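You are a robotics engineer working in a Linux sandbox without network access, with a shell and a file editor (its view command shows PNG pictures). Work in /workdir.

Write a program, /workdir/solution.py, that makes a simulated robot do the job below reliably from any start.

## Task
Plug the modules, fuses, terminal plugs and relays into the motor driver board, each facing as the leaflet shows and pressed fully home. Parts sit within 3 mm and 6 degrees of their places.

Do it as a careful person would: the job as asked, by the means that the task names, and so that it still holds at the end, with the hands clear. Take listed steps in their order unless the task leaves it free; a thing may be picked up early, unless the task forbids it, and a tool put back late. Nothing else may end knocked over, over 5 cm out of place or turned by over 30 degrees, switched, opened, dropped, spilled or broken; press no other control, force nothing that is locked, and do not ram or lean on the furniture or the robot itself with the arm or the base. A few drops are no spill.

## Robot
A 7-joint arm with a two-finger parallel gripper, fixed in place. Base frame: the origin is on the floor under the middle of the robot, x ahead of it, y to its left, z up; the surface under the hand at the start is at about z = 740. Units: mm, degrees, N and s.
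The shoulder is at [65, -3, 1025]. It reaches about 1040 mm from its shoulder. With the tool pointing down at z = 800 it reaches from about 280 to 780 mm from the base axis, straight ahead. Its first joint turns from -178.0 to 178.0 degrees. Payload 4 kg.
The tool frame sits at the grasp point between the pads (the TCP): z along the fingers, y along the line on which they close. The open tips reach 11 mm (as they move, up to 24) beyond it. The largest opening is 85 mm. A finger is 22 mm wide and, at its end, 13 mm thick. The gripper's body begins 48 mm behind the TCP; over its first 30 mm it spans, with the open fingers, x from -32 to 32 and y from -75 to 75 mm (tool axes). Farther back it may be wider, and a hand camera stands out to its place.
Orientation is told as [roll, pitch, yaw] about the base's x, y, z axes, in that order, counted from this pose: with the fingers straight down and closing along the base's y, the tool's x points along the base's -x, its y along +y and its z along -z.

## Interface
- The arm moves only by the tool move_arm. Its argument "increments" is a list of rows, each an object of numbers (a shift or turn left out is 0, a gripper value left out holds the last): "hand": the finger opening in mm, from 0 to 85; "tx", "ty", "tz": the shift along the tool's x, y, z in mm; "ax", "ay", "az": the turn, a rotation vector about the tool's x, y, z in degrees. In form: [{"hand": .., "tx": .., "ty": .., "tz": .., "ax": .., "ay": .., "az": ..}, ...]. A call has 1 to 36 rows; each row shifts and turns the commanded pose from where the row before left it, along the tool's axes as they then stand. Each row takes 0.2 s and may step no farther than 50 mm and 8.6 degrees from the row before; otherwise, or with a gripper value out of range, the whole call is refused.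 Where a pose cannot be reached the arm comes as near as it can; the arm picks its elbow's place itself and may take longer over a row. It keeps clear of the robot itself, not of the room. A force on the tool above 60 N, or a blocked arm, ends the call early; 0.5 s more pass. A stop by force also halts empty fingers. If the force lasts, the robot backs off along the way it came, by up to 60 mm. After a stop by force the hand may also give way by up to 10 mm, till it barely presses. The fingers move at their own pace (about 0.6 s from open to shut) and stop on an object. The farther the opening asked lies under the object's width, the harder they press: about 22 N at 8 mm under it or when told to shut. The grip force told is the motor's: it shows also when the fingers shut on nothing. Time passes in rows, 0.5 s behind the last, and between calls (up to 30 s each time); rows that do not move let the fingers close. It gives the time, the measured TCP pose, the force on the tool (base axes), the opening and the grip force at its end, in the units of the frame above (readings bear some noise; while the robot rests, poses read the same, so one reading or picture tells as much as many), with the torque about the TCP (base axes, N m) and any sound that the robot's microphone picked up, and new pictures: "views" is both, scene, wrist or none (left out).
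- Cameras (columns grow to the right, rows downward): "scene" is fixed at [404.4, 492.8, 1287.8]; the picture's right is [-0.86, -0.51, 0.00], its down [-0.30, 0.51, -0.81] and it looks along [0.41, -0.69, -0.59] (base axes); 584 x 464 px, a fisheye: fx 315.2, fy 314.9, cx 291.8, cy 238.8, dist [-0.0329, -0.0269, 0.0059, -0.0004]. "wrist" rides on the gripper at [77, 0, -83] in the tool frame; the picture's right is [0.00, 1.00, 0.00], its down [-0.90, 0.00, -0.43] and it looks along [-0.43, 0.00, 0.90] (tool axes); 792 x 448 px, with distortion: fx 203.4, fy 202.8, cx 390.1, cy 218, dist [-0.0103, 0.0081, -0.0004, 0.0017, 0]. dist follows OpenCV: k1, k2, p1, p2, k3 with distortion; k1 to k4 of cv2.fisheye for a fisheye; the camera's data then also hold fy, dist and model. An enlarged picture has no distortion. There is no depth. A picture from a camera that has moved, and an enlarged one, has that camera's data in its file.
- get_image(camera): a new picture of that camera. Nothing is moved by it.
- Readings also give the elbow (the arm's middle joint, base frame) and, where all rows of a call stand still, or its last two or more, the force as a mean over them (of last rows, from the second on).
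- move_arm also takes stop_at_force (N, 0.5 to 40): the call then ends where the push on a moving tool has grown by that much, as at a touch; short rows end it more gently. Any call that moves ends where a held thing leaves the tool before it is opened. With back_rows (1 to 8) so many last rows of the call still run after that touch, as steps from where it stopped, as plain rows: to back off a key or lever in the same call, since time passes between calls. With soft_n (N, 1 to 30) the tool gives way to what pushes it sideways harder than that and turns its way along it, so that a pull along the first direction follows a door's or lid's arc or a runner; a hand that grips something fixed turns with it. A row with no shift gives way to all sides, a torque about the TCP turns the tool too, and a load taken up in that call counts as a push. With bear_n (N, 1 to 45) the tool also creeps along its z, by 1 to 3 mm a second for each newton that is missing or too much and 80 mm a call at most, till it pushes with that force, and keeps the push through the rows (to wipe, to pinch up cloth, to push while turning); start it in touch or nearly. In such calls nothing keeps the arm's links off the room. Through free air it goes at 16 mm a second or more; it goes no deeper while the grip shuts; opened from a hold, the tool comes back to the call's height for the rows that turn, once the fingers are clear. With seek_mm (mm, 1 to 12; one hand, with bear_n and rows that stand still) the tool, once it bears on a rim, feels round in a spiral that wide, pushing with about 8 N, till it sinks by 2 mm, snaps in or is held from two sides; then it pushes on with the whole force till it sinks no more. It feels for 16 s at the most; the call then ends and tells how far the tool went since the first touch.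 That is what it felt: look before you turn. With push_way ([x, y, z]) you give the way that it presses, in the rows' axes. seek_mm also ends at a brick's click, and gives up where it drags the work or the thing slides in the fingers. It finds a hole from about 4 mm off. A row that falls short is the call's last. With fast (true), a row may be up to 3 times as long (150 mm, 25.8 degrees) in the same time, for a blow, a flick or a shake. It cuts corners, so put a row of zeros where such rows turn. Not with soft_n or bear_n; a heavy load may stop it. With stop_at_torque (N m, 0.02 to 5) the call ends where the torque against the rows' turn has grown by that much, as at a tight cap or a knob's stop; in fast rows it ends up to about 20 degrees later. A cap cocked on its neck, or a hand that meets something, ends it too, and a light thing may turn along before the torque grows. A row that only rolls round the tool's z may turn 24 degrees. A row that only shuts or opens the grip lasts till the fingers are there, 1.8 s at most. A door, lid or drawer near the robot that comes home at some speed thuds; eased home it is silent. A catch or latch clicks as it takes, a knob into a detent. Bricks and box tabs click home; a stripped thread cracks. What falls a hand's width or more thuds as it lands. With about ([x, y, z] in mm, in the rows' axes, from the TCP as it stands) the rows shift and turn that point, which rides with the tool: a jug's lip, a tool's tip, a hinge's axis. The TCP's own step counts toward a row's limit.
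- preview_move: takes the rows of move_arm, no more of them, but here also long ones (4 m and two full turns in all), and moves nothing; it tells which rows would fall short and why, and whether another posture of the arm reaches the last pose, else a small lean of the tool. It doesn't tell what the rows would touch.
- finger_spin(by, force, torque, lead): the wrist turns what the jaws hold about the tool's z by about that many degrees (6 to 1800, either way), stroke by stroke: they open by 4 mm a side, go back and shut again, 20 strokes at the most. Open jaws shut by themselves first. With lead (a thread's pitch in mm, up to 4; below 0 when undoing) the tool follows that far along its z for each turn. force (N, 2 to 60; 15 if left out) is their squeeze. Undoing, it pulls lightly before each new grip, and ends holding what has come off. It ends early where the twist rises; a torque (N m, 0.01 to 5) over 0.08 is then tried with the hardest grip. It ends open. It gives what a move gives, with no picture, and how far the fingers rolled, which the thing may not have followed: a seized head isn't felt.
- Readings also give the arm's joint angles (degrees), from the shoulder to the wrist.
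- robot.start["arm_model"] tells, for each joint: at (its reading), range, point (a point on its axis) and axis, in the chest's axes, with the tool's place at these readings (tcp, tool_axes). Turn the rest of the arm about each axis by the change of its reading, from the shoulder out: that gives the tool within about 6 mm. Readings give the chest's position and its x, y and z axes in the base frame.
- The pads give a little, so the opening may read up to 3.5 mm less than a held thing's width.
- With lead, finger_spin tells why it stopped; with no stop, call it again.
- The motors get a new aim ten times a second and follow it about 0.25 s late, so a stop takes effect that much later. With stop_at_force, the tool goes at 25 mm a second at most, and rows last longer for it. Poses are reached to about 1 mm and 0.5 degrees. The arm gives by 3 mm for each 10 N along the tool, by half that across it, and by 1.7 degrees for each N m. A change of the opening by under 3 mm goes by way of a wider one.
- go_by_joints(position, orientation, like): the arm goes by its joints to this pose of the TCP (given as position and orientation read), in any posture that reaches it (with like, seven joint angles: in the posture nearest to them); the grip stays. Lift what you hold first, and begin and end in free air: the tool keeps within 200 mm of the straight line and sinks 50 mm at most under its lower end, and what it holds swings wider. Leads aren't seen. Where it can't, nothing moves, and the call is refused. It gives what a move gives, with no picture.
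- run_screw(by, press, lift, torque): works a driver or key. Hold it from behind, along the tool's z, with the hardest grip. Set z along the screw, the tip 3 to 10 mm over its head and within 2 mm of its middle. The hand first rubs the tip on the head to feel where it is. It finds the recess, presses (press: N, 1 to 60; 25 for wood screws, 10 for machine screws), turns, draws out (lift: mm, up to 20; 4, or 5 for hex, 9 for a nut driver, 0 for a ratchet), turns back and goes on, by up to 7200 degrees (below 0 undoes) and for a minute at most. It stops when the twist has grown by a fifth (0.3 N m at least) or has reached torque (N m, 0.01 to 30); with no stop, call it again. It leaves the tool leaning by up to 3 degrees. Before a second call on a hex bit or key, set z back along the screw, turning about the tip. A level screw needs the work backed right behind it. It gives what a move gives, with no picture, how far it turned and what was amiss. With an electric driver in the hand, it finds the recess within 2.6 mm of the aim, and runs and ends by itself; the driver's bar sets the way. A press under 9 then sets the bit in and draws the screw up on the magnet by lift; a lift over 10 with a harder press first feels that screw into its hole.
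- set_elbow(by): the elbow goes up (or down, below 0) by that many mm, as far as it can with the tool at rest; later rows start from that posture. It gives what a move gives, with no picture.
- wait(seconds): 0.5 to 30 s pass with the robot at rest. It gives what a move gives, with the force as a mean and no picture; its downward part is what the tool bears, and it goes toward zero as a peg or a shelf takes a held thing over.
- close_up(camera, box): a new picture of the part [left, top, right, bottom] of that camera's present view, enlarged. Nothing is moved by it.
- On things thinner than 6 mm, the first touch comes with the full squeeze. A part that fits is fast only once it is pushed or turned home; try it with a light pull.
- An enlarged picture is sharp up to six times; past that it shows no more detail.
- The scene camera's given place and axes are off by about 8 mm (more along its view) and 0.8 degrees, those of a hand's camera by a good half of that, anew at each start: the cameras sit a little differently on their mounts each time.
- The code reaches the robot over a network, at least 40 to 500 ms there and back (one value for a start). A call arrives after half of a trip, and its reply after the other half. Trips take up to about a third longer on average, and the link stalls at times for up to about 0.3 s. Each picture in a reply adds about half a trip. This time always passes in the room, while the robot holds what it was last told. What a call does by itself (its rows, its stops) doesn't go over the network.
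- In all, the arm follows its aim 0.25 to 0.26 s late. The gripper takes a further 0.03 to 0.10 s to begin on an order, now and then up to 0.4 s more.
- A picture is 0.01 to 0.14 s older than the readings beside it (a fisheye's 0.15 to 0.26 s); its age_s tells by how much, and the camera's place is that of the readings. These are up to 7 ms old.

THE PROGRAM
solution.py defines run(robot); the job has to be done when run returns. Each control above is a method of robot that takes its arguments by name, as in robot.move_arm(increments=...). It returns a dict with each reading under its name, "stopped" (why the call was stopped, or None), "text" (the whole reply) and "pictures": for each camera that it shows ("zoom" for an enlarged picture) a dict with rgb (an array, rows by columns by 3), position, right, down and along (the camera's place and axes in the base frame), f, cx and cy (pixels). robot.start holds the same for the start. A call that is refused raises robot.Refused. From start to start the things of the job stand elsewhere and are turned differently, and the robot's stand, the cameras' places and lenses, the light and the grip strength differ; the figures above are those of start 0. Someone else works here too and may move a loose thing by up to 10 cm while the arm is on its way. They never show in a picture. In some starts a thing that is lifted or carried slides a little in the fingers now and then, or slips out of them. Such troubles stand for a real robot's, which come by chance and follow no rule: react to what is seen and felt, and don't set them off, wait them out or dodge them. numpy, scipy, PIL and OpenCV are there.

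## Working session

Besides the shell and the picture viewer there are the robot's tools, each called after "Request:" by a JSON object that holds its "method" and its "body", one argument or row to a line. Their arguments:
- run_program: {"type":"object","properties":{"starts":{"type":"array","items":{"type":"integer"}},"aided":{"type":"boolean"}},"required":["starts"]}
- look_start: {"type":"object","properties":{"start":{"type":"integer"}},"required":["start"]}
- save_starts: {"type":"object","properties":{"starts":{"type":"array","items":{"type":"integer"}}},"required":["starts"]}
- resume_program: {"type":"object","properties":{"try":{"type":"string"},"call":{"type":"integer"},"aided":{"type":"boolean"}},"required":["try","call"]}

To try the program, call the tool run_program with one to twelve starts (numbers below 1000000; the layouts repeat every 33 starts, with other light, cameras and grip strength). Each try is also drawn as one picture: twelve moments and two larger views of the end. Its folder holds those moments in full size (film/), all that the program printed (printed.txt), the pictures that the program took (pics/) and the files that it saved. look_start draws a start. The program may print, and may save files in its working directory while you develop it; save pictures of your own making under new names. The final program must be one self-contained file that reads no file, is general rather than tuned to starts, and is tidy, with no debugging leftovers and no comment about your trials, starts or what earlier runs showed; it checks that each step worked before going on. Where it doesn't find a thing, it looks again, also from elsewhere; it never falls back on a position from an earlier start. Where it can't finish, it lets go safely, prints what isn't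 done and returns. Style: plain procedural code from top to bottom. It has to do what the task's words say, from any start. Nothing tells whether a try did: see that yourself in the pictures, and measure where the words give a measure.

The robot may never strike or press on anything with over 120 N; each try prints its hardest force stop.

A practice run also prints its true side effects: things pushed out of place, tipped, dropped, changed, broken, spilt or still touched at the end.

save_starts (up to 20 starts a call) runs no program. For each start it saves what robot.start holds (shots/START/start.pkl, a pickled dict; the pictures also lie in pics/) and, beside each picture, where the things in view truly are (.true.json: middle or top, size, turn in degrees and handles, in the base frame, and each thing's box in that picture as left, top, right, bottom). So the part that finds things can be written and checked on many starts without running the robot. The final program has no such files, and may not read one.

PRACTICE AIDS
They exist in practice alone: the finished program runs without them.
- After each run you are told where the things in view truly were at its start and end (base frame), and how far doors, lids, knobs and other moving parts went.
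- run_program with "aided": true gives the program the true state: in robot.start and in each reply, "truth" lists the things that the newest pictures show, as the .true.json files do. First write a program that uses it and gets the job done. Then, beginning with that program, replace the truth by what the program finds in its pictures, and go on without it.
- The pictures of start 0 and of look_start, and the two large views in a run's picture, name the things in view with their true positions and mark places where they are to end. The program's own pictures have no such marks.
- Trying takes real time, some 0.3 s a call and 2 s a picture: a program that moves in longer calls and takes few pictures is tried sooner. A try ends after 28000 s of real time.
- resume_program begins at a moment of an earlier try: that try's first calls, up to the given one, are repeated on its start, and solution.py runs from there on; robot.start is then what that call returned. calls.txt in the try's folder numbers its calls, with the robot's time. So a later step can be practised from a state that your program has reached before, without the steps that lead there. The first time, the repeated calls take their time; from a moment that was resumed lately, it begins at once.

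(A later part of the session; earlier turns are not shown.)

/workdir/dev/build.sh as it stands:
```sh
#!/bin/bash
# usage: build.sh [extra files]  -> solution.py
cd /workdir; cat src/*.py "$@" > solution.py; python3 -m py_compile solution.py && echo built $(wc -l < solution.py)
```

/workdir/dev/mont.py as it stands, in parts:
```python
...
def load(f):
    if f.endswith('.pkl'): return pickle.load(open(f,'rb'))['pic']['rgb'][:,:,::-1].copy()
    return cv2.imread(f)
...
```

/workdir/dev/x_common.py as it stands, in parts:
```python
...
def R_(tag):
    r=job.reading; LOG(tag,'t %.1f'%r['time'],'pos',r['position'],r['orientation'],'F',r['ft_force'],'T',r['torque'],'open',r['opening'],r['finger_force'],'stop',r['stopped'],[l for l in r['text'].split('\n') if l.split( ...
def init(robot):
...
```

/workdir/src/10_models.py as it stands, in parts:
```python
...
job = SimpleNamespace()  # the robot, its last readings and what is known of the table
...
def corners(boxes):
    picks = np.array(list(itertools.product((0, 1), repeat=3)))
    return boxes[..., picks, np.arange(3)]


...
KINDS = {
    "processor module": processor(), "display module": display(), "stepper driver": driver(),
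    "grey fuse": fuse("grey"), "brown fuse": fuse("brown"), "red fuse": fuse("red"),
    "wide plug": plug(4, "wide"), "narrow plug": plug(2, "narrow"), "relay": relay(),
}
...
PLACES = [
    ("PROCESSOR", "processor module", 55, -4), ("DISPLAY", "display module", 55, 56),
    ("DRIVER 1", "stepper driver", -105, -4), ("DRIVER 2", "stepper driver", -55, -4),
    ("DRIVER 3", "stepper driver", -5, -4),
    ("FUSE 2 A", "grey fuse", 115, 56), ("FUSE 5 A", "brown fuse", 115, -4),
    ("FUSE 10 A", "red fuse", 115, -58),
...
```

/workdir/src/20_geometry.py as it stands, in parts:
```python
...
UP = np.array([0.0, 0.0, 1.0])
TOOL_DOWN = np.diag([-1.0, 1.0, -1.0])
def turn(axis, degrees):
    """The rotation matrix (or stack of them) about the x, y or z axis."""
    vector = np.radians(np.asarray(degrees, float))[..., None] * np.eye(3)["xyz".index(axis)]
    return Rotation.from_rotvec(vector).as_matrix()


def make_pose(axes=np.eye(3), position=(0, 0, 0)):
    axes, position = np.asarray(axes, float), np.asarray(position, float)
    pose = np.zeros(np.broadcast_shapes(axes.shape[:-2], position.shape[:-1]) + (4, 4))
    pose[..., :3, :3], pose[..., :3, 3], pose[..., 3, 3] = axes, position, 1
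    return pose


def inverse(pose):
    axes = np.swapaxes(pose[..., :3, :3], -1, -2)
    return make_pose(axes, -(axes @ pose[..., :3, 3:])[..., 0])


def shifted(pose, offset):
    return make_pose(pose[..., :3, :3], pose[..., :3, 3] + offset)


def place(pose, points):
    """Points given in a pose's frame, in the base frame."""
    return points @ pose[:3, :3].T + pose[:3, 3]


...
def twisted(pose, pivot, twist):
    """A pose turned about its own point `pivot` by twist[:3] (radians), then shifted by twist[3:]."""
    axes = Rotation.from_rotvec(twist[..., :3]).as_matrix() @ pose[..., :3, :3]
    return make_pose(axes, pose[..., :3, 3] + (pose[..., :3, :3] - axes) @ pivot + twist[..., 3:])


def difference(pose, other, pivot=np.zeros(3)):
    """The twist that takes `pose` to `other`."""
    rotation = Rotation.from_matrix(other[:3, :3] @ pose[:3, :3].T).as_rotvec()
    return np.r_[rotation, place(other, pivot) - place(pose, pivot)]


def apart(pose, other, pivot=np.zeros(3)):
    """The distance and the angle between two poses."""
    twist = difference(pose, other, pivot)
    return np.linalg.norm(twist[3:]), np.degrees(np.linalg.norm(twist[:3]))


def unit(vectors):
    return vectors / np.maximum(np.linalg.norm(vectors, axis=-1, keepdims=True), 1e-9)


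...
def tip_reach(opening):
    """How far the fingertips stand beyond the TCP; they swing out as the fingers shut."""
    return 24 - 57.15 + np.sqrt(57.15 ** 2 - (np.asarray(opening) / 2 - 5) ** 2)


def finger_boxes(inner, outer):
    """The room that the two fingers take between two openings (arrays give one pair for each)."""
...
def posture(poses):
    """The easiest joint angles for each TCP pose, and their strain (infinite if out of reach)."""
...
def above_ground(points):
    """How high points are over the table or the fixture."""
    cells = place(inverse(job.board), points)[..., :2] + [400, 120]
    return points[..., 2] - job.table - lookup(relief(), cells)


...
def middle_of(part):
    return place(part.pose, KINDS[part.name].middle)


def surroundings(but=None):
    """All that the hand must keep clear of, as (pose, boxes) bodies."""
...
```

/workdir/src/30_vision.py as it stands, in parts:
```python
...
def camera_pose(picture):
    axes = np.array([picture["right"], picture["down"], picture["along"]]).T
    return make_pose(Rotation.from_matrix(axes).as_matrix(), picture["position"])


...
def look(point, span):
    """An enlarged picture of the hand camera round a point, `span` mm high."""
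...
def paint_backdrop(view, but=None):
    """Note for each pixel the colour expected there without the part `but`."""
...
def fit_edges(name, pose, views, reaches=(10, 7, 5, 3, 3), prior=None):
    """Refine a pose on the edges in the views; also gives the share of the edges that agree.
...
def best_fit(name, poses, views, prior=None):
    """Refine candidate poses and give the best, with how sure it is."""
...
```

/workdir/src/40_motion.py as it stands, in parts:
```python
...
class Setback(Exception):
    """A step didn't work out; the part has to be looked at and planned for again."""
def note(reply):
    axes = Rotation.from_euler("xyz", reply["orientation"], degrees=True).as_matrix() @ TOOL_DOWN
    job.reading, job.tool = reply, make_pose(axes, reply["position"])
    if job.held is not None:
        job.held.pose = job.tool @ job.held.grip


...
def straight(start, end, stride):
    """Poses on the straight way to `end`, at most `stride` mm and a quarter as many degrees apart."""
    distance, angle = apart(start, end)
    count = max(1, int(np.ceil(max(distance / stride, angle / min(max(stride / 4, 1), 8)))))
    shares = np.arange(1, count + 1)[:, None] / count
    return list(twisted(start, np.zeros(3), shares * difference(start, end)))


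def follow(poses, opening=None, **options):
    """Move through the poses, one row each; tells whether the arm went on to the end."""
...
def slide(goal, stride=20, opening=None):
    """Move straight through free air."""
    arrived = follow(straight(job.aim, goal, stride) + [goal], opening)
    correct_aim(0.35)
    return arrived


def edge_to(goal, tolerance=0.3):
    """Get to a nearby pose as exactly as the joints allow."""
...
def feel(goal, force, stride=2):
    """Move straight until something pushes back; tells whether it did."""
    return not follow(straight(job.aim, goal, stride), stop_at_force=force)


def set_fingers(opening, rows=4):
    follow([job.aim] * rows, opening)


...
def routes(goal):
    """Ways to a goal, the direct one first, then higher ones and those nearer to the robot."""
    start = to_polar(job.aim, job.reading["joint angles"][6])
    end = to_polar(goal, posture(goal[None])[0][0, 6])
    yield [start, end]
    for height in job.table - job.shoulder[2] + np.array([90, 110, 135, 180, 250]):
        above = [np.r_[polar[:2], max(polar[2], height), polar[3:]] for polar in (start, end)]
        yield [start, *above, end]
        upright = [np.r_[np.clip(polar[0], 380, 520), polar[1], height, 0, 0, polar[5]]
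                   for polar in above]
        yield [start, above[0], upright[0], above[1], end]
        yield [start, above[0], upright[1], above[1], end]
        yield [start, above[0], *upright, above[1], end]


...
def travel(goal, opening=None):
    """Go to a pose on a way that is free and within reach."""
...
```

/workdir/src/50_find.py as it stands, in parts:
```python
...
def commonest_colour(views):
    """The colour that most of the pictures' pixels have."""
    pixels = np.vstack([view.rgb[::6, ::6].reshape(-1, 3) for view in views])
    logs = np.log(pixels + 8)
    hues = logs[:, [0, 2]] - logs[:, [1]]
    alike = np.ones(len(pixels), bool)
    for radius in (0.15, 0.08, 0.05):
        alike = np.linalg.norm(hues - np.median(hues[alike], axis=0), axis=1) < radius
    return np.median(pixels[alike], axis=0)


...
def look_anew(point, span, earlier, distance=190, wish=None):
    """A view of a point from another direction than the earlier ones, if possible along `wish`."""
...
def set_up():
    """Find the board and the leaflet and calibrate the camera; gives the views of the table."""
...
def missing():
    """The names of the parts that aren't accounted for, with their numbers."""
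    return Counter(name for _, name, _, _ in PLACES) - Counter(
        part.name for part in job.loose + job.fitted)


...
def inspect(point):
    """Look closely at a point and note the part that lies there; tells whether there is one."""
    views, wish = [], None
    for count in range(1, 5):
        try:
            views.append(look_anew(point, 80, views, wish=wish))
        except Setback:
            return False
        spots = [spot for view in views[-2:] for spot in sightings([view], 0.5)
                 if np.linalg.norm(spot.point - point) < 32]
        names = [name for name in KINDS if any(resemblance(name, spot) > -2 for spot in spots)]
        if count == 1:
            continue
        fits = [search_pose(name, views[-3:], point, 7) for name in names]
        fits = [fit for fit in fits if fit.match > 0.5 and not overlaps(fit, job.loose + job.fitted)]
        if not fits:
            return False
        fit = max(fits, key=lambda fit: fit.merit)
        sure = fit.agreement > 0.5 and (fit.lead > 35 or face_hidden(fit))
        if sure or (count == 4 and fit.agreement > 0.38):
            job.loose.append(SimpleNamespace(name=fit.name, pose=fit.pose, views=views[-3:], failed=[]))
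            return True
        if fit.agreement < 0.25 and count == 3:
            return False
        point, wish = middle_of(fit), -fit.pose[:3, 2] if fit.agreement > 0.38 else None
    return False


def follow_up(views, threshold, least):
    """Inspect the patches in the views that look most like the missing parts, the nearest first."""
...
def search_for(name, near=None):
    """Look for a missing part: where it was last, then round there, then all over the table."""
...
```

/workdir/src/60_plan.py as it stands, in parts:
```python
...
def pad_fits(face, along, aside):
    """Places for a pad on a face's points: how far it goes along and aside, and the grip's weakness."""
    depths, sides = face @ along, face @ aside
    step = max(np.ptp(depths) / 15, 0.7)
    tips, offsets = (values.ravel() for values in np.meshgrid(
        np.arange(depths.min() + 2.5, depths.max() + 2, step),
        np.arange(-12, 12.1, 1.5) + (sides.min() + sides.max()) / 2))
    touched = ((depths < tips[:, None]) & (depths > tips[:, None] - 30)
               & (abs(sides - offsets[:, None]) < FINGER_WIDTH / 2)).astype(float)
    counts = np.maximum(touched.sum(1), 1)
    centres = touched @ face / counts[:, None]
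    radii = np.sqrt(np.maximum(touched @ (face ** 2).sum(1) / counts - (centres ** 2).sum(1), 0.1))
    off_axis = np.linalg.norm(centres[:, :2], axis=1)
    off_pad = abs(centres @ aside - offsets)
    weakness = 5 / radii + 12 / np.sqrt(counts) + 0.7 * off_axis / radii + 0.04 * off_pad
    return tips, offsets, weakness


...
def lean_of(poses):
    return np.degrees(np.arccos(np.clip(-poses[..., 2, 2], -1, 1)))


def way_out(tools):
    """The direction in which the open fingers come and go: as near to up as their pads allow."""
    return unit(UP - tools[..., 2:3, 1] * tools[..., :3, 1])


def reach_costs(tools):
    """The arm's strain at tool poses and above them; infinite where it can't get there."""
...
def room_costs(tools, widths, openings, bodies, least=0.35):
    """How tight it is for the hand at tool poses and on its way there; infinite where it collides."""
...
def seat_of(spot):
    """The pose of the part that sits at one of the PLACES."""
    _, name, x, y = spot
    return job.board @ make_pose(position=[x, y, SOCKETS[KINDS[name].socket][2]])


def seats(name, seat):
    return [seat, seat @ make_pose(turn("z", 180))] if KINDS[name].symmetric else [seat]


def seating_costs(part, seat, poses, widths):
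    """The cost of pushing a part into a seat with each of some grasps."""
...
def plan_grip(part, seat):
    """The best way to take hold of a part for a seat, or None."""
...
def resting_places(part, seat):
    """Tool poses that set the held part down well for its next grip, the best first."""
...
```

```bash
cd /workdir; export OMP_NUM_THREADS=1; python3 - <<'E'
p='src/60_plan.py'; s=open(p).read()
s=s.replace('''    step = max(np.ptp(depths) / 15, 0.7)
''','''    step = max(np.ptp(depths) / 14, 0.7)
''').replace("np.arange(-12, 12.1, 1.5) +","np.arange(-12, 12.1, 2) +")
open(p,'w').write(s)
E
time python3 dev/t5.py > /tmp/plan.txt; awk '/NONE/ || /ASIDE/ {print; next} {for(i=1;i<=NF;i++) if($i=="cost" && $(i+1)>7) print}' /tmp/plan.txt | sort -n -s -k1,1 | cut -c1-125
```

```text
0 FUSE 2 A [468. 240. 742.] tilt 87 cost 10.1 weak 5.5  w19 o28 lean 49/38 tw 0 tip [ 0.  -6.7  2.1] 1.8s
0 FUSE 5 A [455.   5. 742.] tilt 87 cost 15.5 weak 3.0 ASIDE w19 o28 lean 3/90 tw 0 tip [ 0.   0.9 10.3] 1.2s
0 FUSE 10 A [673. 367. 746.] tilt 87 cost 18.8 weak 7.2 ASIDE w19 o28 lean 34/53 tw 0 tip [ 0.  -5.7 -1.8] 2.1s
0 MOTOR 1 [535. 283. 751.] tilt 90 cost 8.0 weak 3.4  w20 o29 lean 52/38 tw 0 tip [ 0.  -6.7  2.2] 2.9s
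1 FUSE 2 A [640. 409. 746.] tilt 87 cost 16.4 weak 2.9 ASIDE w19 o23 lean 3/90 tw 0 tip [0.  0.8 6.3] 1.2s
1 FUSE 5 A [ 704. -250.  742.] tilt 87 cost 15.5 weak 3.0 ASIDE w19 o28 lean 3/90 tw 0 tip [ 0.   0.9 10.3] 1.2s
1 FUSE 10 A [428. 514. 741.] tilt 87 cost 13.5 weak 3.4 ASIDE w19 o28 lean 4/82 tw 0 tip [ 0.  -0.4  2.3] 1.3s
2 FUSE 2 A [744. 301. 741.] tilt 86 cost 15.4 weak 4.8 ASIDE w19 o28 lean 11/75 tw 0 tip [ 0.  -2.2  0.7] 2.2s
2 FUSE 5 A [ 667. -187.  742.] tilt 84 cost 13.3 weak 3.3 ASIDE w19 o28 lean 2/82 tw 0 tip [0.  0.4 4.3] 1.4s
2 FUSE 10 A [544. 317. 746.] tilt 87 cost 11.8 weak 5.6  w19 o32 lean 49/38 tw 12 tip [0.  6.9 2.1] 1.7s
4 DRIVER 3 [699.  52. 747.] tilt 103 cost 15.2 weak 3.0 ASIDE w20 o29 lean 24/128 tw 0 tip [0.  0.9 9. ] 3.0s
4 FUSE 2 A [592. 439. 746.] tilt 87 cost 10.4 weak 5.7  w19 o28 lean 42/45 tw 0 tip [0.  6.2 1.1] 1.6s
4 FUSE 5 A [590. -45. 746.] tilt 87 cost 13.3 weak 3.3 ASIDE w19 o28 lean 4/82 tw 0 tip [ 0.  -0.2  4.3] 1.4s
4 FUSE 10 A [429. 372. 742.] tilt 87 cost 8.1 weak 5.5  w19 o28 lean 49/38 tw 0 tip [ 0.  -6.7  2.1] 1.4s
4 MOTOR 2 [ 656. -128.  749.] tilt 94 cost 10.2 weak 4.5  w20 o34 lean 59/38 tw 12 tip [0.  7.4 1.7] 2.6s
4 RELAY 3 [691. 272. 751.] tilt 90 cost 7.9 weak 1.2 ASIDE w28 o37 lean 0/90 tw 0 tip [ 7.1  0.  17.5] 2.1s
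5 FUSE 2 A [420.  89. 741.] tilt 87 cost 16.1 weak 4.4 ASIDE w19 o28 lean 5/82 tw 0 tip [ 0.  -1.  -1.6] 2.4s
5 FUSE 5 A [ 475. -260.  744.] tilt 94 NONE
5 FUSE 10 A [363. 276. 741.] tilt 88 cost 14.3 weak 3.7 ASIDE w19 o28 lean 5/82 tw 0 tip [ 0.  -0.7  0.4] 1.5s
7 DRIVER 1 [460. 226. 747.] tilt 103 cost 11.7 weak 4.8 ASIDE w12 o36 lean 51/53 tw 12 tip [ 2.5 -5.6  7.2] 3.2s
7 DRIVER 3 [ 448. -131.  747.] tilt 103 cost 15.3 weak 2.8 ASIDE w12 o20 lean 2/105 tw 0 tip [ 2.5  1.3 18.9] 2.9s
7 FUSE 2 A [366. -15. 742.] tilt 87 cost 9.5 weak 5.6  w19 o28 lean 49/38 tw 0 tip [0.  6.9 2.1] 1.6s
7 FUSE 5 A [ 499. -359.  746.] tilt 87 cost 13.4 weak 3.4 ASIDE w19 o28 lean 4/82 tw 0 tip [ 0.  -0.4  2.3] 1.6s
7 FUSE 10 A [748. 242. 741.] tilt 89 cost 17.3 weak 6.0 ASIDE w19 o32 lean 14/75 tw 12 tip [ 0.  -2.7 -1.2] 1.9s
7 MOTOR 1 [476. 181. 749.] tilt 87 cost 9.5 weak 4.7  w20 o29 lean 59/30 tw 0 tip [0.  8.9 0.8] 3.2s
7 12 V IN [556. 135. 750.] tilt 112 cost 12.6 weak 3.5 ASIDE w10 o19 lean 60/53 tw 0 tip [ 0.  -5.4  3.5] 2.7s
9 PROCESSOR [453. 358. 745.] tilt 178 cost 18.6 weak 5.8 ASIDE w45 o54 lean 60/120 tw 0 tip [ 0.  -2.9 -5.4] 2.2s
9 FUSE 2 A [662. 308. 741.] tilt 86 cost 11.4 weak 6.2  w19 o28 lean 41/45 tw 0 tip [ 0.  -6.5  1.6] 2.1s
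9 FUSE 5 A [694. -35. 741.] tilt 85 cost 11.7 weak 6.0  w19 o34 lean 55/30 tw 24 tip [0.  8.4 0.6] 1.5s
9 FUSE 10 A [388. 505. 741.] tilt 87 cost 13.3 weak 3.4 ASIDE w19 o28 lean 4/82 tw 0 tip [0.  0.6 2.3] 1.3s
9 MOTOR 1 [604. 288. 748.] tilt 90 cost 10.5 weak 3.8 ASIDE w20 o29 lean 11/90 tw 0 tip [0.  2.2 1.9] 2.4s
10 DISPLAY [678. -64. 749.] tilt 180 cost 12.6 weak 2.7 ASIDE w19 o28 lean 38/142 tw 0 tip [-8.   0.   4.3] 2.5s
10 FUSE 5 A [ 484. -135.  746.] tilt 87 cost 13.2 weak 3.2 ASIDE w19 o28 lean 4/82 tw 0 tip [0.  0.1 6.3] 1.4s
10 FUSE 10 A [378. 231. 742.] tilt 87 cost 13.2 weak 3.4 ASIDE w19 o28 lean 4/82 tw 0 tip [ 0.  -0.4  2.3] 1.7s
11 DRIVER 3 [ 719. -255.  747.] tilt 103 cost 14.8 weak 2.9 ASIDE w20 o29 lean 2/105 tw 0 tip [ 0.  -3.4  7.2] 2.6s
11 FUSE 2 A [660. 172. 751.] tilt 114 cost 14.8 weak 3.3 ASIDE w19 o28 lean 33/82 tw 0 tip [0.  0.4 4.3] 1.6s
11 FUSE 5 A [ 460. -301.  742.] tilt 87 cost 10.5 weak 5.7  w19 o28 lean 42/45 tw 0 tip [0.  6.2 1.1] 1.5s
11 FUSE 10 A [582. 369. 746.] tilt 86 cost 13.3 weak 3.4 ASIDE w19 o28 lean 4/82 tw 0 tip [ 0.  -0.4  2.3] 1.4s
11 MOTOR 2 [ 866. -273.  749.] tilt 0 cost 9.2 weak 2.0 ASIDE w20 o29 lean 45/45 tw 0 tip [ 0.  -1.5  3.6] 3.1s
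11 12 V IN [516. 378. 745.] tilt 91 cost 7.1 weak 3.7  w14 o23 lean 46/45 tw 0 tip [ 3.8 -2.   4.3] 2.7s
12 DISPLAY [ 591. -301.  749.] tilt 180 cost 12.6 weak 3.2 ASIDE w19 o28 lean 53/128 tw 0 tip [8.  0.  0.8] 2.5s
12 DRIVER 2 [807. 305. 751.] tilt 0 cost 8.2 weak 2.6  w10 o32 lean 45/45 tw 24 tip [-4.5  0.  12. ] 3.9s
12 FUSE 2 A [535. 245. 744.] tilt 67 cost 9.4 weak 5.5  w19 o28 lean 30/38 tw 0 tip [ 0.  -6.7  2.1] 1.7s
12 FUSE 5 A [ 649. -310.  742.] tilt 88 cost 11.4 weak 6.8  w19 o28 lean 58/30 tw 0 tip [ 0.  -8.6  1.4] 1.8s
12 FUSE 10 A [744. 370. 741.] tilt 88 cost 18.3 weak 6.1 ASIDE w19 o28 lean 25/112 tw 0 tip [ 0.   3.7 11.3] 1.4s
14 DRIVER 1 [607. 180. 748.] tilt 91 cost 9.4 weak 5.6  w12 o16 lean 46/45 tw 0 tip [ 2.5 -8.2  4.5] 3.9s
14 FUSE 2 A [387. 132. 741.] tilt 85 cost 16.8 weak 3.7 ASIDE w19 o32 lean 3/82 tw 12 tip [ 0.  -0.7  0.4] 1.9s
14 FUSE 5 A [476.  15. 742.] tilt 87 cost 10.1 weak 5.7  w19 o28 lean 42/45 tw 0 tip [ 0.  -6.   1.1] 1.6s
14 FUSE 10 A [702. 222. 745.] tilt 104 cost 13.9 weak 3.9 ASIDE w19 o28 lean 5/105 tw 0 tip [ 0.   1.7 12.1] 1.4s
16 DISPLAY [ 681. -288.  749.] tilt 180 cost 12.6 weak 2.7 ASIDE w19 o28 lean 38/142 tw 0 tip [7.8 0.  4.3] 2.6s
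16 DRIVER 2 [458.  -4. 750.] tilt 101 cost 13.5 weak 3.2 ASIDE w10 o18 lean 9/105 tw 0 tip [ 1.3  0.  20.4] 3.3s
16 DRIVER 3 [ 458. -224.  746.] tilt 104 cost 10.6 weak 4.8 ASIDE w12 o20 lean 51/53 tw 0 tip [ 2.5 -5.6  7.2] 3.6s
16 FUSE 2 A [825. 220. 741.] tilt 89 NONE
16 FUSE 5 A [ 427. -331.  742.] tilt 87 cost 9.5 weak 5.7  w19 o28 lean 42/45 tw 0 tip [ 0.  -6.   1.1] 1.5s
16 FUSE 10 A [463.  92. 743.] tilt 97 cost 15.0 weak 4.2 ASIDE w19 o28 lean 15/112 tw 0 tip [ 0.   2.5 14. ] 1.4s
17 DISPLAY [730. -44. 749.] tilt 180 cost 12.6 weak 3.7 ASIDE w19 o28 lean 38/142 tw 0 tip [-6.4  0.   2.3] 1.8s
17 DRIVER 1 [852. 425. 750.] tilt 1 cost 8.4 weak 2.5 ASIDE w10 o18 lean 52/53 tw 0 tip [ 5.   0.  13.3] 3.6s
17 FUSE 2 A [588. 407. 746.] tilt 87 cost 11.7 weak 5.6  w19 o32 lean 49/38 tw 12 tip [0.  6.9 2.1] 1.9s
17 FUSE 5 A [ 700. -125.  746.] tilt 87 cost 17.2 weak 6.2  w19 o36 lean 42/45 tw 36 tip [ 0.  -6.3 -1.4] 2.1s
17 FUSE 10 A [401. 254. 742.] tilt 87 cost 10.0 weak 4.7  w19 o32 lean 64/23 tw 12 tip [ 0.  -8.5  1. ] 1.6s
17 MOTOR 1 [840. 314. 750.] tilt 0 cost 8.2 weak 3.4  w14 o30 lean 30/30 tw 24 tip [ 5.  -2.   6.6] 3.3s
17 RELAY 1 [738. 221. 751.] tilt 90 cost 10.8 weak 1.2 ASIDE w28 o37 lean 8/98 tw 0 tip [ 6.7  0.  14.3] 2.5s
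19 DISPLAY [ 677. -449.  748.] tilt 180 cost 13.6 weak 5.3 ASIDE w50 o59 lean 52/128 tw 0 tip [0.  1.3 0.6] 3.2s
19 DRIVER 1 [734.   3. 749.] tilt 99 cost 15.4 weak 3.5 ASIDE w15 o19 lean 21/120 tw 0 tip [0.  0.  4.4] 3.6s
19 FUSE 2 A [720. 236. 742.] tilt 87 cost 15.7 weak 5.1 ASIDE w19 o23 lean 3/90 tw 0 tip [ 0.  -1.4 18.3] 1.3s
19 FUSE 5 A [ 469. -162.  742.] tilt 87 cost 10.8 weak 4.7  w19 o32 lean 64/23 tw 12 tip [ 0.  -8.5  1. ] 1.5s
19 FUSE 10 A [765. 210. 742.] tilt 87 cost 13.9 weak 3.7 ASIDE w19 o28 lean 11/98 tw 0 tip [ 0.  -0.7 12.2] 1.5s
19 RELAY 2 [702. 164. 754.] tilt 91 cost 9.0 weak 2.0 ASIDE w28 o37 lean 55/38 tw 0 tip [-4.4  0.   3.7] 2.6s
real	3m56.439s
user	7m10.179s
sys	0m11.950s
```

```bash
cd /workdir; export OMP_NUM_THREADS=1; cat > src/70_work.py <<'E'


# ---------------------------------------------------------------------------------------------
# Picking, setting down and plugging in
# ---------------------------------------------------------------------------------------------

SQUEEZE = 10  # how far under a part's width the fingers are told to shut


def without(parts, part):
    return [other for other in parts if other is not part]


def view_of(part):
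    view = look(middle_of(part), 70)
    paint_backdrop(view, part)
    return view


def still_there(part):
    """Whether a loose part lies where it was seen, judged from where the hand is now."""
    view = view_of(part)
    stiffness = np.diag([3000.0] * 3 + [2, 2, 20])
    pose, agreement = fit_edges(part.name, part.pose, [view], prior=(part.pose, stiffness))
    distance, angle = apart(pose, part.pose, KINDS[part.name].middle)
    return agreement > 0.33 and distance < 1.8 and angle < 6


def holds(part):
    return -3.5 < job.reading["opening"] - part.width < 2.5


def pick(plan):
    """Take hold of a loose part and lift it."""
    part, tool, out = plan.part, plan.tool, way_out(plan.tool)
    part.failed.append(plan.grasp)
    travel(shifted(tool, HOVER * out), plan.opening)
    if not still_there(part) and not part.confirmed:
        part.failed.pop()
        raise Setback("it isn't where it was")
    slide(shifted(tool, 30 * out))
    if not feel(shifted(tool, 4 * out), 4, stride=4):
        feel(tool, 3, stride=1)
    if apart(job.tool, tool)[0] > 2.5:
        raise Setback("the fingers met something on their way down")
    edge_to(tool)
    before = job.tool
    set_fingers(max(plan.width - SQUEEZE, 0))
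    part.width, part.grip = plan.width, inverse(plan.grasp)
    part.grip[[0, 2], 3] += (inverse(before) @ tool)[[0, 2], 3]
    if not holds(part):
        set_fingers(plan.opening)
        raise Setback(f"the fingers didn't close on it as planned")
    part.first_grip, job.held = part.grip, part
    slide(shifted(tool, 6 * UP), stride=3)
    slide(shifted(tool, HOVER * UP), stride=15)
    measure_grip(part)


def measure_grip(part):
    """See how the held part sits in the fingers; it can only slide and turn along the pads."""
    if not holds(part):
        raise Setback("it slipped out of the fingers")
    name, middle, view = part.name, KINDS[part.name].middle, view_of(part)
    axes, expected = np.kron(np.eye(2), job.tool[:3, :3]), job.tool @ part.first_grip
    firm, loose = (axes @ np.diag([2e4, turning, 2e4, sliding, 10, sliding]) @ axes.T
                   for turning, sliding in ((2000, 4), (20, 0.2)))
    pose, agreement = fit_edges(name, expected, [view], prior=(expected, firm))
    distance, angle = apart(pose, expected, middle)
    if agreement < 0.5 or distance > 1.2 or angle > 3:
        slips = np.array([(0, np.radians(turned), 0, x, 0, z) for turned in (0, -20, 20)
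                          for x, z in ((0, 0), (4, 0), (-4, 0), (0, 4), (0, -4))])
        fit = best_fit(name, [pose, *twisted(expected, middle, slips @ axes.T)], [view],
                       prior=(expected, loose))
        if fit.agreement > agreement + 0.06:
            pose, agreement = fit.pose, fit.agreement
            part.first_grip = inverse(job.tool) @ pose
    if not part.facing_known:
        fit = best_fit(name, [pose, pose @ make_pose(turn("z", 180))], [view], prior=None)
        part.facing_known = fit.lead > 25
        if part.facing_known and apart(fit.pose, pose)[1] > 90:
            pose = pose @ make_pose(turn("z", 180))
            part.first_grip = part.first_grip @ make_pose(turn("z", 180))
    part.pose, part.grip = pose, inverse(job.tool) @ pose
    return agreement


def let_go(part, spare):
    """Ease off, open the fingers by `spare` mm and draw them away."""
    follow([shifted(job.tool, 0.2 * UP)] * 2)
    job.held = None
    set_fingers(min(part.width + spare, 85), rows=3)
    start, out = job.aim, way_out(job.aim)
    slide(shifted(start, 10 * out), stride=5)
    slide(shifted(start, HOVER * out))


def lower_until_touch(goal):
    if not feel(shifted(goal, 5 * UP), 4, stride=4):
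        feel(shifted(goal, -3 * UP), 2.5, stride=0.8)


def put_aside(part, seat):
    """Set the held part down on a free stretch of the table, so that it can be gripped better."""
    for tool in resting_places(part, seat):
        lying = tool @ part.grip
        try:
            travel(shifted(tool, HOVER * UP))
        except Setback:
            if not holds(part):
                raise
            continue
        measure_grip(part)
        if apart(lying @ inverse(part.grip), tool)[1] < 10:
            tool = lying @ inverse(part.grip)
        slide(shifted(tool, 25 * UP))
        lower_until_touch(tool)
        let_go(part, 10)
        return
    raise Setback("there is no place to set it down")


def push(home, start, limit):
    """Push down from `start` mm above the tool pose `home`, giving way to forces from the side.

    It ends at the snap, at a force of `limit`, or where it is clear that nothing sinks in.
    """
    idle, aside = np.array(job.reading["ft_force"]), np.zeros(3)
    job.snapped = False
    for height in np.arange(start - 2.5, -30, -2.5):
        goal = shifted(home, aside + height * UP)
        moved = follow(straight(job.aim, goal, 1.3) + [goal])
        force, sunk = job.reading["ft_force"] - idle, start - (job.tool[2, 3] - home[2, 3])
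        if job.snapped or not moved or force[2] > limit:
            break
        if limit < 30 and force[2] > 8 and sunk < 1.3:
            return False
        aside[:2] += force[:2] / 8 * (force[2] > 2)
    return True


def in_socket(name, pose, seat):
    """Whether the pins of a part at some pose are well inside the socket."""
    x, y, height = (inverse(seat) @ pose)[:3, 3]
    return np.hypot(x, y) < 2 and height < KINDS[name].pin_length - 2.2 and apart(pose, seat)[1] < 12


def best_seat(part, seat):
    """The seat, turned by half a turn if that suits the grip; None if the grip doesn't allow it."""
    poses, widths = inverse(part.grip)[None], np.array([part.width])
    costs = [seating_costs(part, shifted(pose, 3 * UP), poses, widths)[0]
             for pose in seats(part.name, seat)]
    return seats(part.name, seat)[np.argmin(costs)] if np.isfinite(min(costs)) else None


def plug_in(part, seat):
    """Feel the held part into its socket and let go of it there; tells whether that worked."""
    pins = KINDS[part.name].pin_length
    seat = best_seat(part, seat)
    if seat is None:
        return False
    travel(shifted(seat @ inverse(part.grip), (pins + 40) * UP))
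    for along, across in ((0, 0), (0.8, 0), (-0.8, 0), (0, 0.7), (0, -0.7), (1.7, 0), (-1.7, 0)):
        slide(shifted(seat @ inverse(part.grip), (pins + 12) * UP))
        if measure_grip(part) < 0.2 or best_seat(part, seat) is None:
            return False
        home = seat @ inverse(part.grip)
        closing = unit(home[:3, 1] * [1, 1, 0])
        home = shifted(home, along * np.cross(closing, UP) + across * closing)
        slide(shifted(home, (pins + 4) * UP), stride=8)
        edge_to(shifted(home, (pins + 1.5) * UP), 0.25)
        sank = push(home, pins, 22)
        if sank and not job.snapped:
            follow([shifted(job.tool, -1.5 * UP)] * 2)
            measure_grip(part)
        if job.snapped or sank and in_socket(part.name, part.pose, seat):
            let_go(part, 8)
            part.pose = seat
            return True
        slide(shifted(job.tool, (pins + 4) * UP), stride=4)
    return False


def seen_height(part):
    """How far a plugged part stands above its seat, by a look from here; None if it isn't in."""
    view = view_of(part)
    stiffness = np.diag([300, 300, 3000, 20, 20, 0.05])
    fit = best_fit(part.name, [part.pose, shifted(part.pose, 3 * UP)], [view], (part.pose, stiffness))
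    if fit.agreement < 0.25 or not in_socket(part.name, fit.pose, part.pose):
        return None
    return fit.pose[2, 3] - part.pose[2, 3]


def press_home(part):
    """Press a part that stands in its socket home with the fingertips."""
    opening, top = KINDS[part.name].press
    turns = turn("z", [0, 180] if opening else [0, 180, 90, 270]) @ TOOL_DOWN
    tools = part.pose @ make_pose(turns, (top + tip_reach(opening)) * UP)
    openings = np.full(len(tools), opening)
    costs = reach_costs(tools) + room_costs(tools, openings, openings, surroundings(part))
    costs += abs(posture(tools)[0] - job.reading["joint angles"]).max(1) / 200
    tool = tools[costs.argmin()]
    travel(shifted(tool, 45 * UP), opening)
    slide(shifted(tool, 8 * UP))
    push(tool, 8, 32)
    slide(shifted(tool, 60 * UP), opening=60 if False else None)


def make_sure(part):
    """See that a plugged part is home, and press it if it isn't; tells whether it is home."""
    snapped = job.snapped
    height = seen_height(part)
    if snapped and height is not None and height < 1.3:
        return True
    for _ in range(2):
        view = look_anew(middle_of(part), 70, [])
        height = seen_height(part)
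        if height is None:
            return False
        if snapped and height < 1.3:
            return True
        press_home(part)
        snapped = True
    return False


def get_free():
    """After a setback: put down what is still held and lift the hand clear of everything."""
    part = job.held
    if part is not None and holds(part):
        height = above_ground(place(part.pose, KINDS[part.name].hull)).min()
        lower_until_touch(shifted(job.tool, -max(height, 0) * UP))
        let_go(part, 10)
    job.held = None
    tips = place(job.tool, corners(finger_boxes(0, 85)).reshape(-1, 3))[:, 2].min()
    if tips < job.table + HOVER:
        slide(shifted(job.tool, (job.table + HOVER + 5 - tips) * UP), stride=8)


def look_again(part):
    """Forget where a part was and find it afresh."""
    job.loose, job.fitted = without(job.loose, part), without(job.fitted, part)
    point = middle_of(part)
    if part.name in missing() and not (above_ground(point) < 30 and inspect(point)
                                       and part.name not in missing()):
        search_for(part.name, point)
    for other in job.loose:
        if other.name == part.name and apart(other.pose, part.pose)[0] < 2.5:
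            other.failed, other.confirmed = part.failed, True


def choose(name, seat):
    """A plan for taking one of the loose parts of a kind, the nearest first."""
    if not any(part.name == name for part in job.loose):
        search_for(name)
    parts = [part for part in job.loose if part.name == name]
    for part in sorted(parts, key=lambda part: apart(part.pose, job.tool)[0]):
        plan = plan_grip(part, seat)
        if plan is not None:
            return plan
    return None


def fit_part(spot):
    """Get a part into one of the PLACES; tells whether it is home."""
    label, name, _, _ = spot
    seat = seat_of(spot)
    for _ in range(10):
        plan = choose(name, seat)
        if plan is None:
            return False
        part = plan.part
        try:
            pick(plan)
            if plan.direct and plug_in(part, seat):
                job.loose, job.fitted = without(job.loose, part), job.fitted + [part]
                if make_sure(part):
                    return True
            else:
                put_aside(part, seat)
        except Setback as setback:
            print(f"{label}: {setback}")
            get_free()
        look_again(part)
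    return False


def begin(robot):
    """Note what the robot tells of itself at the start."""
    job.robot, job.random = robot, np.random.default_rng(0)
    job.held, job.board, job.leaflet, job.loose, job.fitted = None, None, None, [], []
    job.snapped, job.searches = False, 0
    note(robot.start)
    job.aim = job.tool
    job.shoulder = np.array([60.0, 0, 1025])
    wrist = robot.start["pictures"]["wrist"]
    job.mount = inverse(job.tool) @ camera_pose(wrist)
    job.lens = SimpleNamespace(size=np.array(wrist["rgb"].shape[1::-1]), focal=wrist["f"],
                               centre=np.array([wrist["cx"], wrist["cy"]]))


def run(robot):
    begin(robot)
    todo = list(PLACES)
    try:
        follow_up(set_up(), 1.0, -2.5)
        for _ in range(2):
            todo = [spot for spot in todo if not fit_part(spot)]
        slide(shifted(job.tool, 80 * UP))
    except (Setback, robot.Refused) as setback:
        print(f"Stopped: {setback}")
        get_free()
    print("Not done: " + ", ".join(spot[0] for spot in todo) if todo else "All parts are home.")
E
python3 - <<'E'
p='/workdir/src/40_motion.py'; s=open(p).read()
s=s.replace('''    if job.held is not None:
        job.held.pose = job.tool @ job.held.grip
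''','''    job.snapped |= "snap" in str(reply.get("heard"))
    if job.held is not None:
        job.held.pose = job.tool @ job.held.grip
''')
open(p,'w').write(s)
p='/workdir/src/50_find.py'; s=open(p).read()
s=s.replace('''            job.loose.append(SimpleNamespace(name=fit.name, pose=fit.pose, views=views[-3:], failed=[]))''','''            job.loose.append(SimpleNamespace(name=fit.name, pose=fit.pose, failed=[],
                                             facing_known=fit.lead > 35, confirmed=False))''')
open(p,'w').write(s)
E
cat > dev/trace.py <<'E'


import pickle, time, traceback, functools
np.set_printoptions(precision=2,suppress=True,linewidth=200)
DEV=SimpleNamespace(n=0,depth=0,last=None,calls=0,pics=0)
def LOG(*a):
    with open('log.txt','a') as f: print('%6.1f'%job.reading['time'],'  '*DEV.depth,*a,file=f)
def savev(name,view):
    v=SimpleNamespace(**{k:x for k,x in vars(view).items() if k not in('backdrop','blockers','rgb')}); v.rgb=view.rgb.round().clip(0,255).astype(np.uint8)
    pickle.dump(v,open(name+'.pkl','wb'))
def dump(name):
    pickle.dump({k:v for k,v in vars(job).items() if k not in('robot','reading','random')}|{'reading':{k:v for k,v in job.reading.items() if k!='pictures'}},open(name+'.pkl','wb'))
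def dd(a,b,pivot=np.zeros(3)):
    d=difference(np.eye(4),inverse(a)@b); return 'r%s t%s'%(np.degrees(d[:3]).round(1),d[3:].round(1))
def desc(p): return '%s %s tilt %.0f yaw %.0f'%(p.name,middle_of(p).round(1),np.degrees(np.arccos(np.clip(p.pose[2,2],-1,1))),np.degrees(np.arctan2(p.pose[1,0],p.pose[0,0])))
def wrap(name,before=None,after=None):
    f=globals()[name]
    def g(*a,**k):
        if before: 
            t=before(*a,**k)
            if t is not None: LOG(name,t)
        DEV.depth+=1
        try: r=f(*a,**k)
        except Setback as e:
            DEV.depth-=1; LOG(name,'SETBACK',e); raise
        DEV.depth-=1
        if after:
            t=after(r,*a,**k)
            if t is not None: LOG(name,'->',t)
        return r
    globals()[name]=g
def _look(r,*a,**k):
    DEV.n+=1; r.n=DEV.n; savev('v%03d'%DEV.n,r); DEV.last=r
wrap('look',None,_look)
def _note(r,reply):
    if reply.get('heard') or (reply.get('stopped') and 'touch' not in str(reply.get('stopped'))): return 'heard %s stopped %s F %s open %s'%(reply.get('heard'),reply.get('stopped'),reply['ft_force'],reply['opening'])
wrap('note',None,_note)
def _fe(r,name,pose,views,reaches=None,prior=None):
    DEV.fe=r
wrap('fit_edges',None,_fe)
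wrap('calibrate',None,lambda r,*a:'%s board %s'%(r,job.board[:3,3]))
wrap('set_up',None,lambda r:dump('job') or 'table %.2f leaflet %s'%(job.table,job.leaflet[:3,3]))
wrap('search_pose',None,lambda r,n,v,p,s:'%s v%s agree %.2f match %.2f lead %.0f merit %.0f'%(desc(r),[x.n for x in v],r.agreement,r.match,r.lead,r.merit))
wrap('inspect',lambda p:p.round(),lambda r,p:None if r else 'nothing')
wrap('follow_up',None,lambda r,*a:'missing %s'%dict(missing()))
wrap('search_for',lambda *a:a)
wrap('fit_part',lambda s:'=== %s'%s[0],lambda r,s:None if r else 'FAILED')
def _plan(b,p,seat):
    DEV.calls+=1; dump('plan%02d'%DEV.calls)
    if b is None: return '#%d NONE '%DEV.calls+desc(p)
    return '#%d %s cost %.1f %s w%.0f o%.0f lean %.0f/%.0f tw %.0f'%(DEV.calls,desc(p),b.cost,'' if b.direct else 'ASIDE',b.width,b.opening,lean_of(b.tool),lean_of(b.grasp),apart(b.tool,p.pose@b.grasp)[1])
wrap('plan_grip',None,_plan)
wrap('still_there',None,lambda r,p:'%s v%d agree %.2f %s'%(r,DEV.n,DEV.fe[1],dd(p.pose,DEV.fe[0])))
wrap('edge_to',None,lambda r,g,*a:'err %s Fz %.1f'%((job.tool[:3,3]-g[:3,3]).round(2),job.reading['ft_force'][2]))
def _mg0(p): DEV.g=p.first_grip
def _mg(r,p):
    m=KINDS[p.name].middle; d=difference(DEV.g,p.grip,m); return 'v%d agree %.2f r%s t%s open %.1f f %.0f %s'%(DEV.n,r,np.degrees(d[:3]).round(1),d[3:].round(1),job.reading['opening'],job.reading['finger_force'],'' if p.first_grip is DEV.g else 'SLID')
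wrap('measure_grip',_mg0,_mg)
def _push0(home,start,limit): DEV.home=home; DEV.steps=[]
def _follow(r,poses,*a,**k):
    if getattr(DEV,'steps',None) is not None: DEV.steps.append('%.1f:%.0f(%.0f,%.0f)'%(job.tool[2,3]-DEV.home[2,3],job.reading['ft_force'][2],*job.reading['ft_force'][:2]))
def _push(r,home,*a):
    s=' '.join(DEV.steps); DEV.steps=None; return '%s snap %s off %s | %s'%(r,job.snapped,(inverse(home)@job.tool)[:3,3].round(1),s)
wrap('follow',None,_follow); wrap('push',_push0,_push)
wrap('travel'); wrap('pick'); wrap('plug_in',None,lambda r,*a:None if r else 'FALSE'); wrap('put_aside',None,lambda r,p,s:desc(p))
wrap('seen_height',None,lambda r,p:'v%d %s'%(DEV.n,r if r is None else round(r,1))); wrap('press_home',lambda p:p.name); wrap('get_free',lambda:'')
_run=run
def run(robot):
    t0=time.process_time()
    try: _run(robot)
    except Exception: LOG(traceback.format_exc()); print('CRASH')
    LOG('END cpu %.0f pics %d'%(time.process_time()-t0,DEV.n)); dump('end')
E
dev/build.sh dev/trace.py; python3 - <<'E'
import pickle
s=pickle.load(open('/workdir/shots/0/start.pkl','rb')); print(s.keys()); print(s['arm_model']); print({k:v for k,v in s.items() if 'chest' in k})
E
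```

```text
built 2140
dict_keys(['stopped', 'text', 'time', 'position', 'orientation', 'ft_force', 'torque', 'opening', 'finger_force', 'joint angles', 'elbow', 'chest position', 'chest axes', 'pictures', 'arm_model'])
{'at': [56.91, 18.22, -2.63, 91.96, 0.88, 69.83, 120.3], 'range': [[-175.0, 175.0], [-126.0, 126.0], [-175.0, 175.0], [2.0, 145.0], [-175.0, 175.0], [-117.0, 117.0], [-175.0, 175.0]], 'point': [[60.0, 0.0, -128.4], [64.5, -2.9, 0.0], [105.8, 48.7, 199.8], [136.2, 107.1, 399.7], [229.4, 279.2, 328.0], [279.4, 365.2, 291.5], [279.3, 365.3, 124.0]], 'axis': [[0.0, 0.0, 1.0], [-0.8378, 0.546, 0.0], [-0.1708, -0.262, -0.9498], [-0.8607, 0.509, 0.0143], [-0.4736, -0.8105, 0.3446], [-0.8634, 0.5045, 0.0], [-0.0001, -0.0001, 1.0]], 'slides': [False, False, False, False, False, False, False], 'tcp': [279.3, 365.3, -18.0], 'tool_axes': [[-1.0, 0.0, -0.0001], [0.0, 1.0, 0.0001], [0.0001, 0.0001, -1.0]]}
{'chest position': [-0.0, 0.1, 1024.9], 'chest axes': [[1.0, 0.0, 0.0], [0.0, 1.0, 0.0], [0.0, 0.0, 1.0]]}
```

Request:
{"method": "run_program", "body": {
  "starts": [0,2]
}}

```text
start 0: the program ran to its end; ended at 1282 s after 991 calls; force stops 0; side effects: none; picture: runs/013_start0/film.png
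truly, at the start (base frame, mm): plug-in relay middle [622.0, 499.0, 761.0], turned 155.0 degrees; plug-in relay middle [408.0, 157.0, 761.0], turned -77.0 degrees; plug-in relay middle [775.0, -301.0, 761.0], turned 145.0 degrees; stepper driver middle [441.0, 103.0, 751.0], turned -149.0 degrees; stepper driver middle [743.0, 451.0, 751.0], turned 32.0 degrees; wide terminal plug middle [535.0, 283.0, 751.0], turned 142.0 degrees; wide terminal plug middle [569.0, -75.0, 754.0], turned -158.0 degrees; wide terminal plug middle [715.0, -222.0, 750.0], turned 178.0 degrees; display module middle [461.0, -81.0, 749.0], turned -29.0 degrees; processor module middle [727.0, 256.0, 747.0], turned -156.0 degrees; narrow terminal plug middle [703.0, 472.0, 750.0], turned 19.0 degrees; red blade fuse middle [673.0, 368.0, 746.0], turned -1.0 degrees; brown blade fuse middle [455.0, 6.0, 742.0], turned -87.0 degrees; grey blade fuse middle [468.0, 241.0, 742.0], turned 35.0 degrees
truly, at the end (base frame, mm): plug-in relay middle [670.0, 130.0, 780.0], turned -89.0 degrees; plug-in relay middle [670.0, 180.0, 780.0], turned -89.0 degrees; plug-in relay middle [671.0, 80.0, 780.0], turned -90.0 degrees; stepper driver middle [611.0, 130.0, 768.0], turned -89.0 degrees; stepper driver middle [611.0, 80.0, 767.0], turned -90.0 degrees; stepper driver middle [611.0, 180.0, 768.0], turned -91.0 degrees; wide terminal plug middle [555.0, 130.0, 767.0], turned -90.0 degrees; wide terminal plug middle [555.0, 180.0, 767.0], turned -90.0 degrees; wide terminal plug middle [555.0, 80.0, 767.0], turned -90.0 degrees; display module middle [671.0, 20.0, 765.0], turned -90.0 degrees; processor module middle [611.0, 20.0, 763.0], turned -90.0 degrees; narrow terminal plug middle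 [555.0, 20.0, 767.0], turned -90.0 degrees; red blade fuse middle [673.0, 368.0, 746.0], turned -1.0 degrees; leaflet middle [877.0, 167.0, 873.0], turned -93.0 degrees
PROCESSOR: it slipped out of the fingers
FUSE 2 A: it slipped out of the fingers
RELAY 3: the fingers met something on their way down
Not done: FUSE 10 A

start 2: the program ran to its end; ended at 1217 s after 773 calls; force stops 0; side effects: none; picture: runs/013_start2/film.png
truly, at the start (base frame, mm): plug-in relay middle [697.0, 177.0, 761.0], turned -153.0 degrees; plug-in relay middle [676.0, 37.0, 761.0], turned -22.0 degrees; plug-in relay middle [393.0, -17.0, 761.0], turned 41.0 degrees; stepper driver middle [388.0, 197.0, 751.0], turned 8.0 degrees; stepper driver middle [528.0, 441.0, 751.0], turned -42.0 degrees; stepper driver middle [461.0, -376.0, 751.0], turned -168.0 degrees; wide terminal plug middle [591.0, 438.0, 750.0], turned 53.0 degrees; wide terminal plug middle [547.0, -207.0, 754.0], turned -99.0 degrees; wide terminal plug middle [357.0, -142.0, 750.0], turned -118.0 degrees; display module middle [607.0, -171.0, 753.0], turned -152.0 degrees; processor module middle [360.0, 110.0, 747.0], turned 97.0 degrees; narrow terminal plug middle [707.0, 324.0, 750.0], turned -134.0 degrees; red blade fuse middle [546.0, 318.0, 746.0], turned -56.0 degrees; brown blade fuse middle [667.0, -187.0, 742.0], turned 72.0 degrees; grey blade fuse middle [744.0, 301.0, 742.0], turned -60.0 degrees
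truly, at the end (base frame, mm): plug-in relay middle [621.0, 80.0, 780.0], turned -91.0 degrees; plug-in relay middle [621.0, 30.0, 780.0], turned -90.0 degrees; plug-in relay middle [621.0, 130.0, 780.0], turned -90.0 degrees; stepper driver middle [561.0, 130.0, 767.0], turned -90.0 degrees; stepper driver middle [561.0, 80.0, 767.0], turned -90.0 degrees; stepper driver middle [561.0, 30.0, 767.0], turned -90.0 degrees; wide terminal plug middle [505.0, 80.0, 767.0], turned -90.0 degrees; wide terminal plug middle [505.0, 131.0, 768.0], turned -90.0 degrees; wide terminal plug middle [505.0, 30.0, 767.0], turned -90.0 degrees; display module middle [621.0, -30.0, 765.0], turned 90.0 degrees; processor module middle [561.0, -30.0, 764.0], turned -90.0 degrees; narrow terminal plug middle [505.0, -30.0, 767.0], turned -90.0 degrees; red blade fuse middle [507.0, -90.0, 768.0], turned -90.0 degrees; brown blade fuse middle [561.0, -90.0, 768.0], turned -90.0 degrees; grey blade fuse middle [621.0, -90.0, 768.0], turned 90.0 degrees; leaflet middle [854.0, 0.0, 873.0], turned -93.0 degrees
All parts are home.
```

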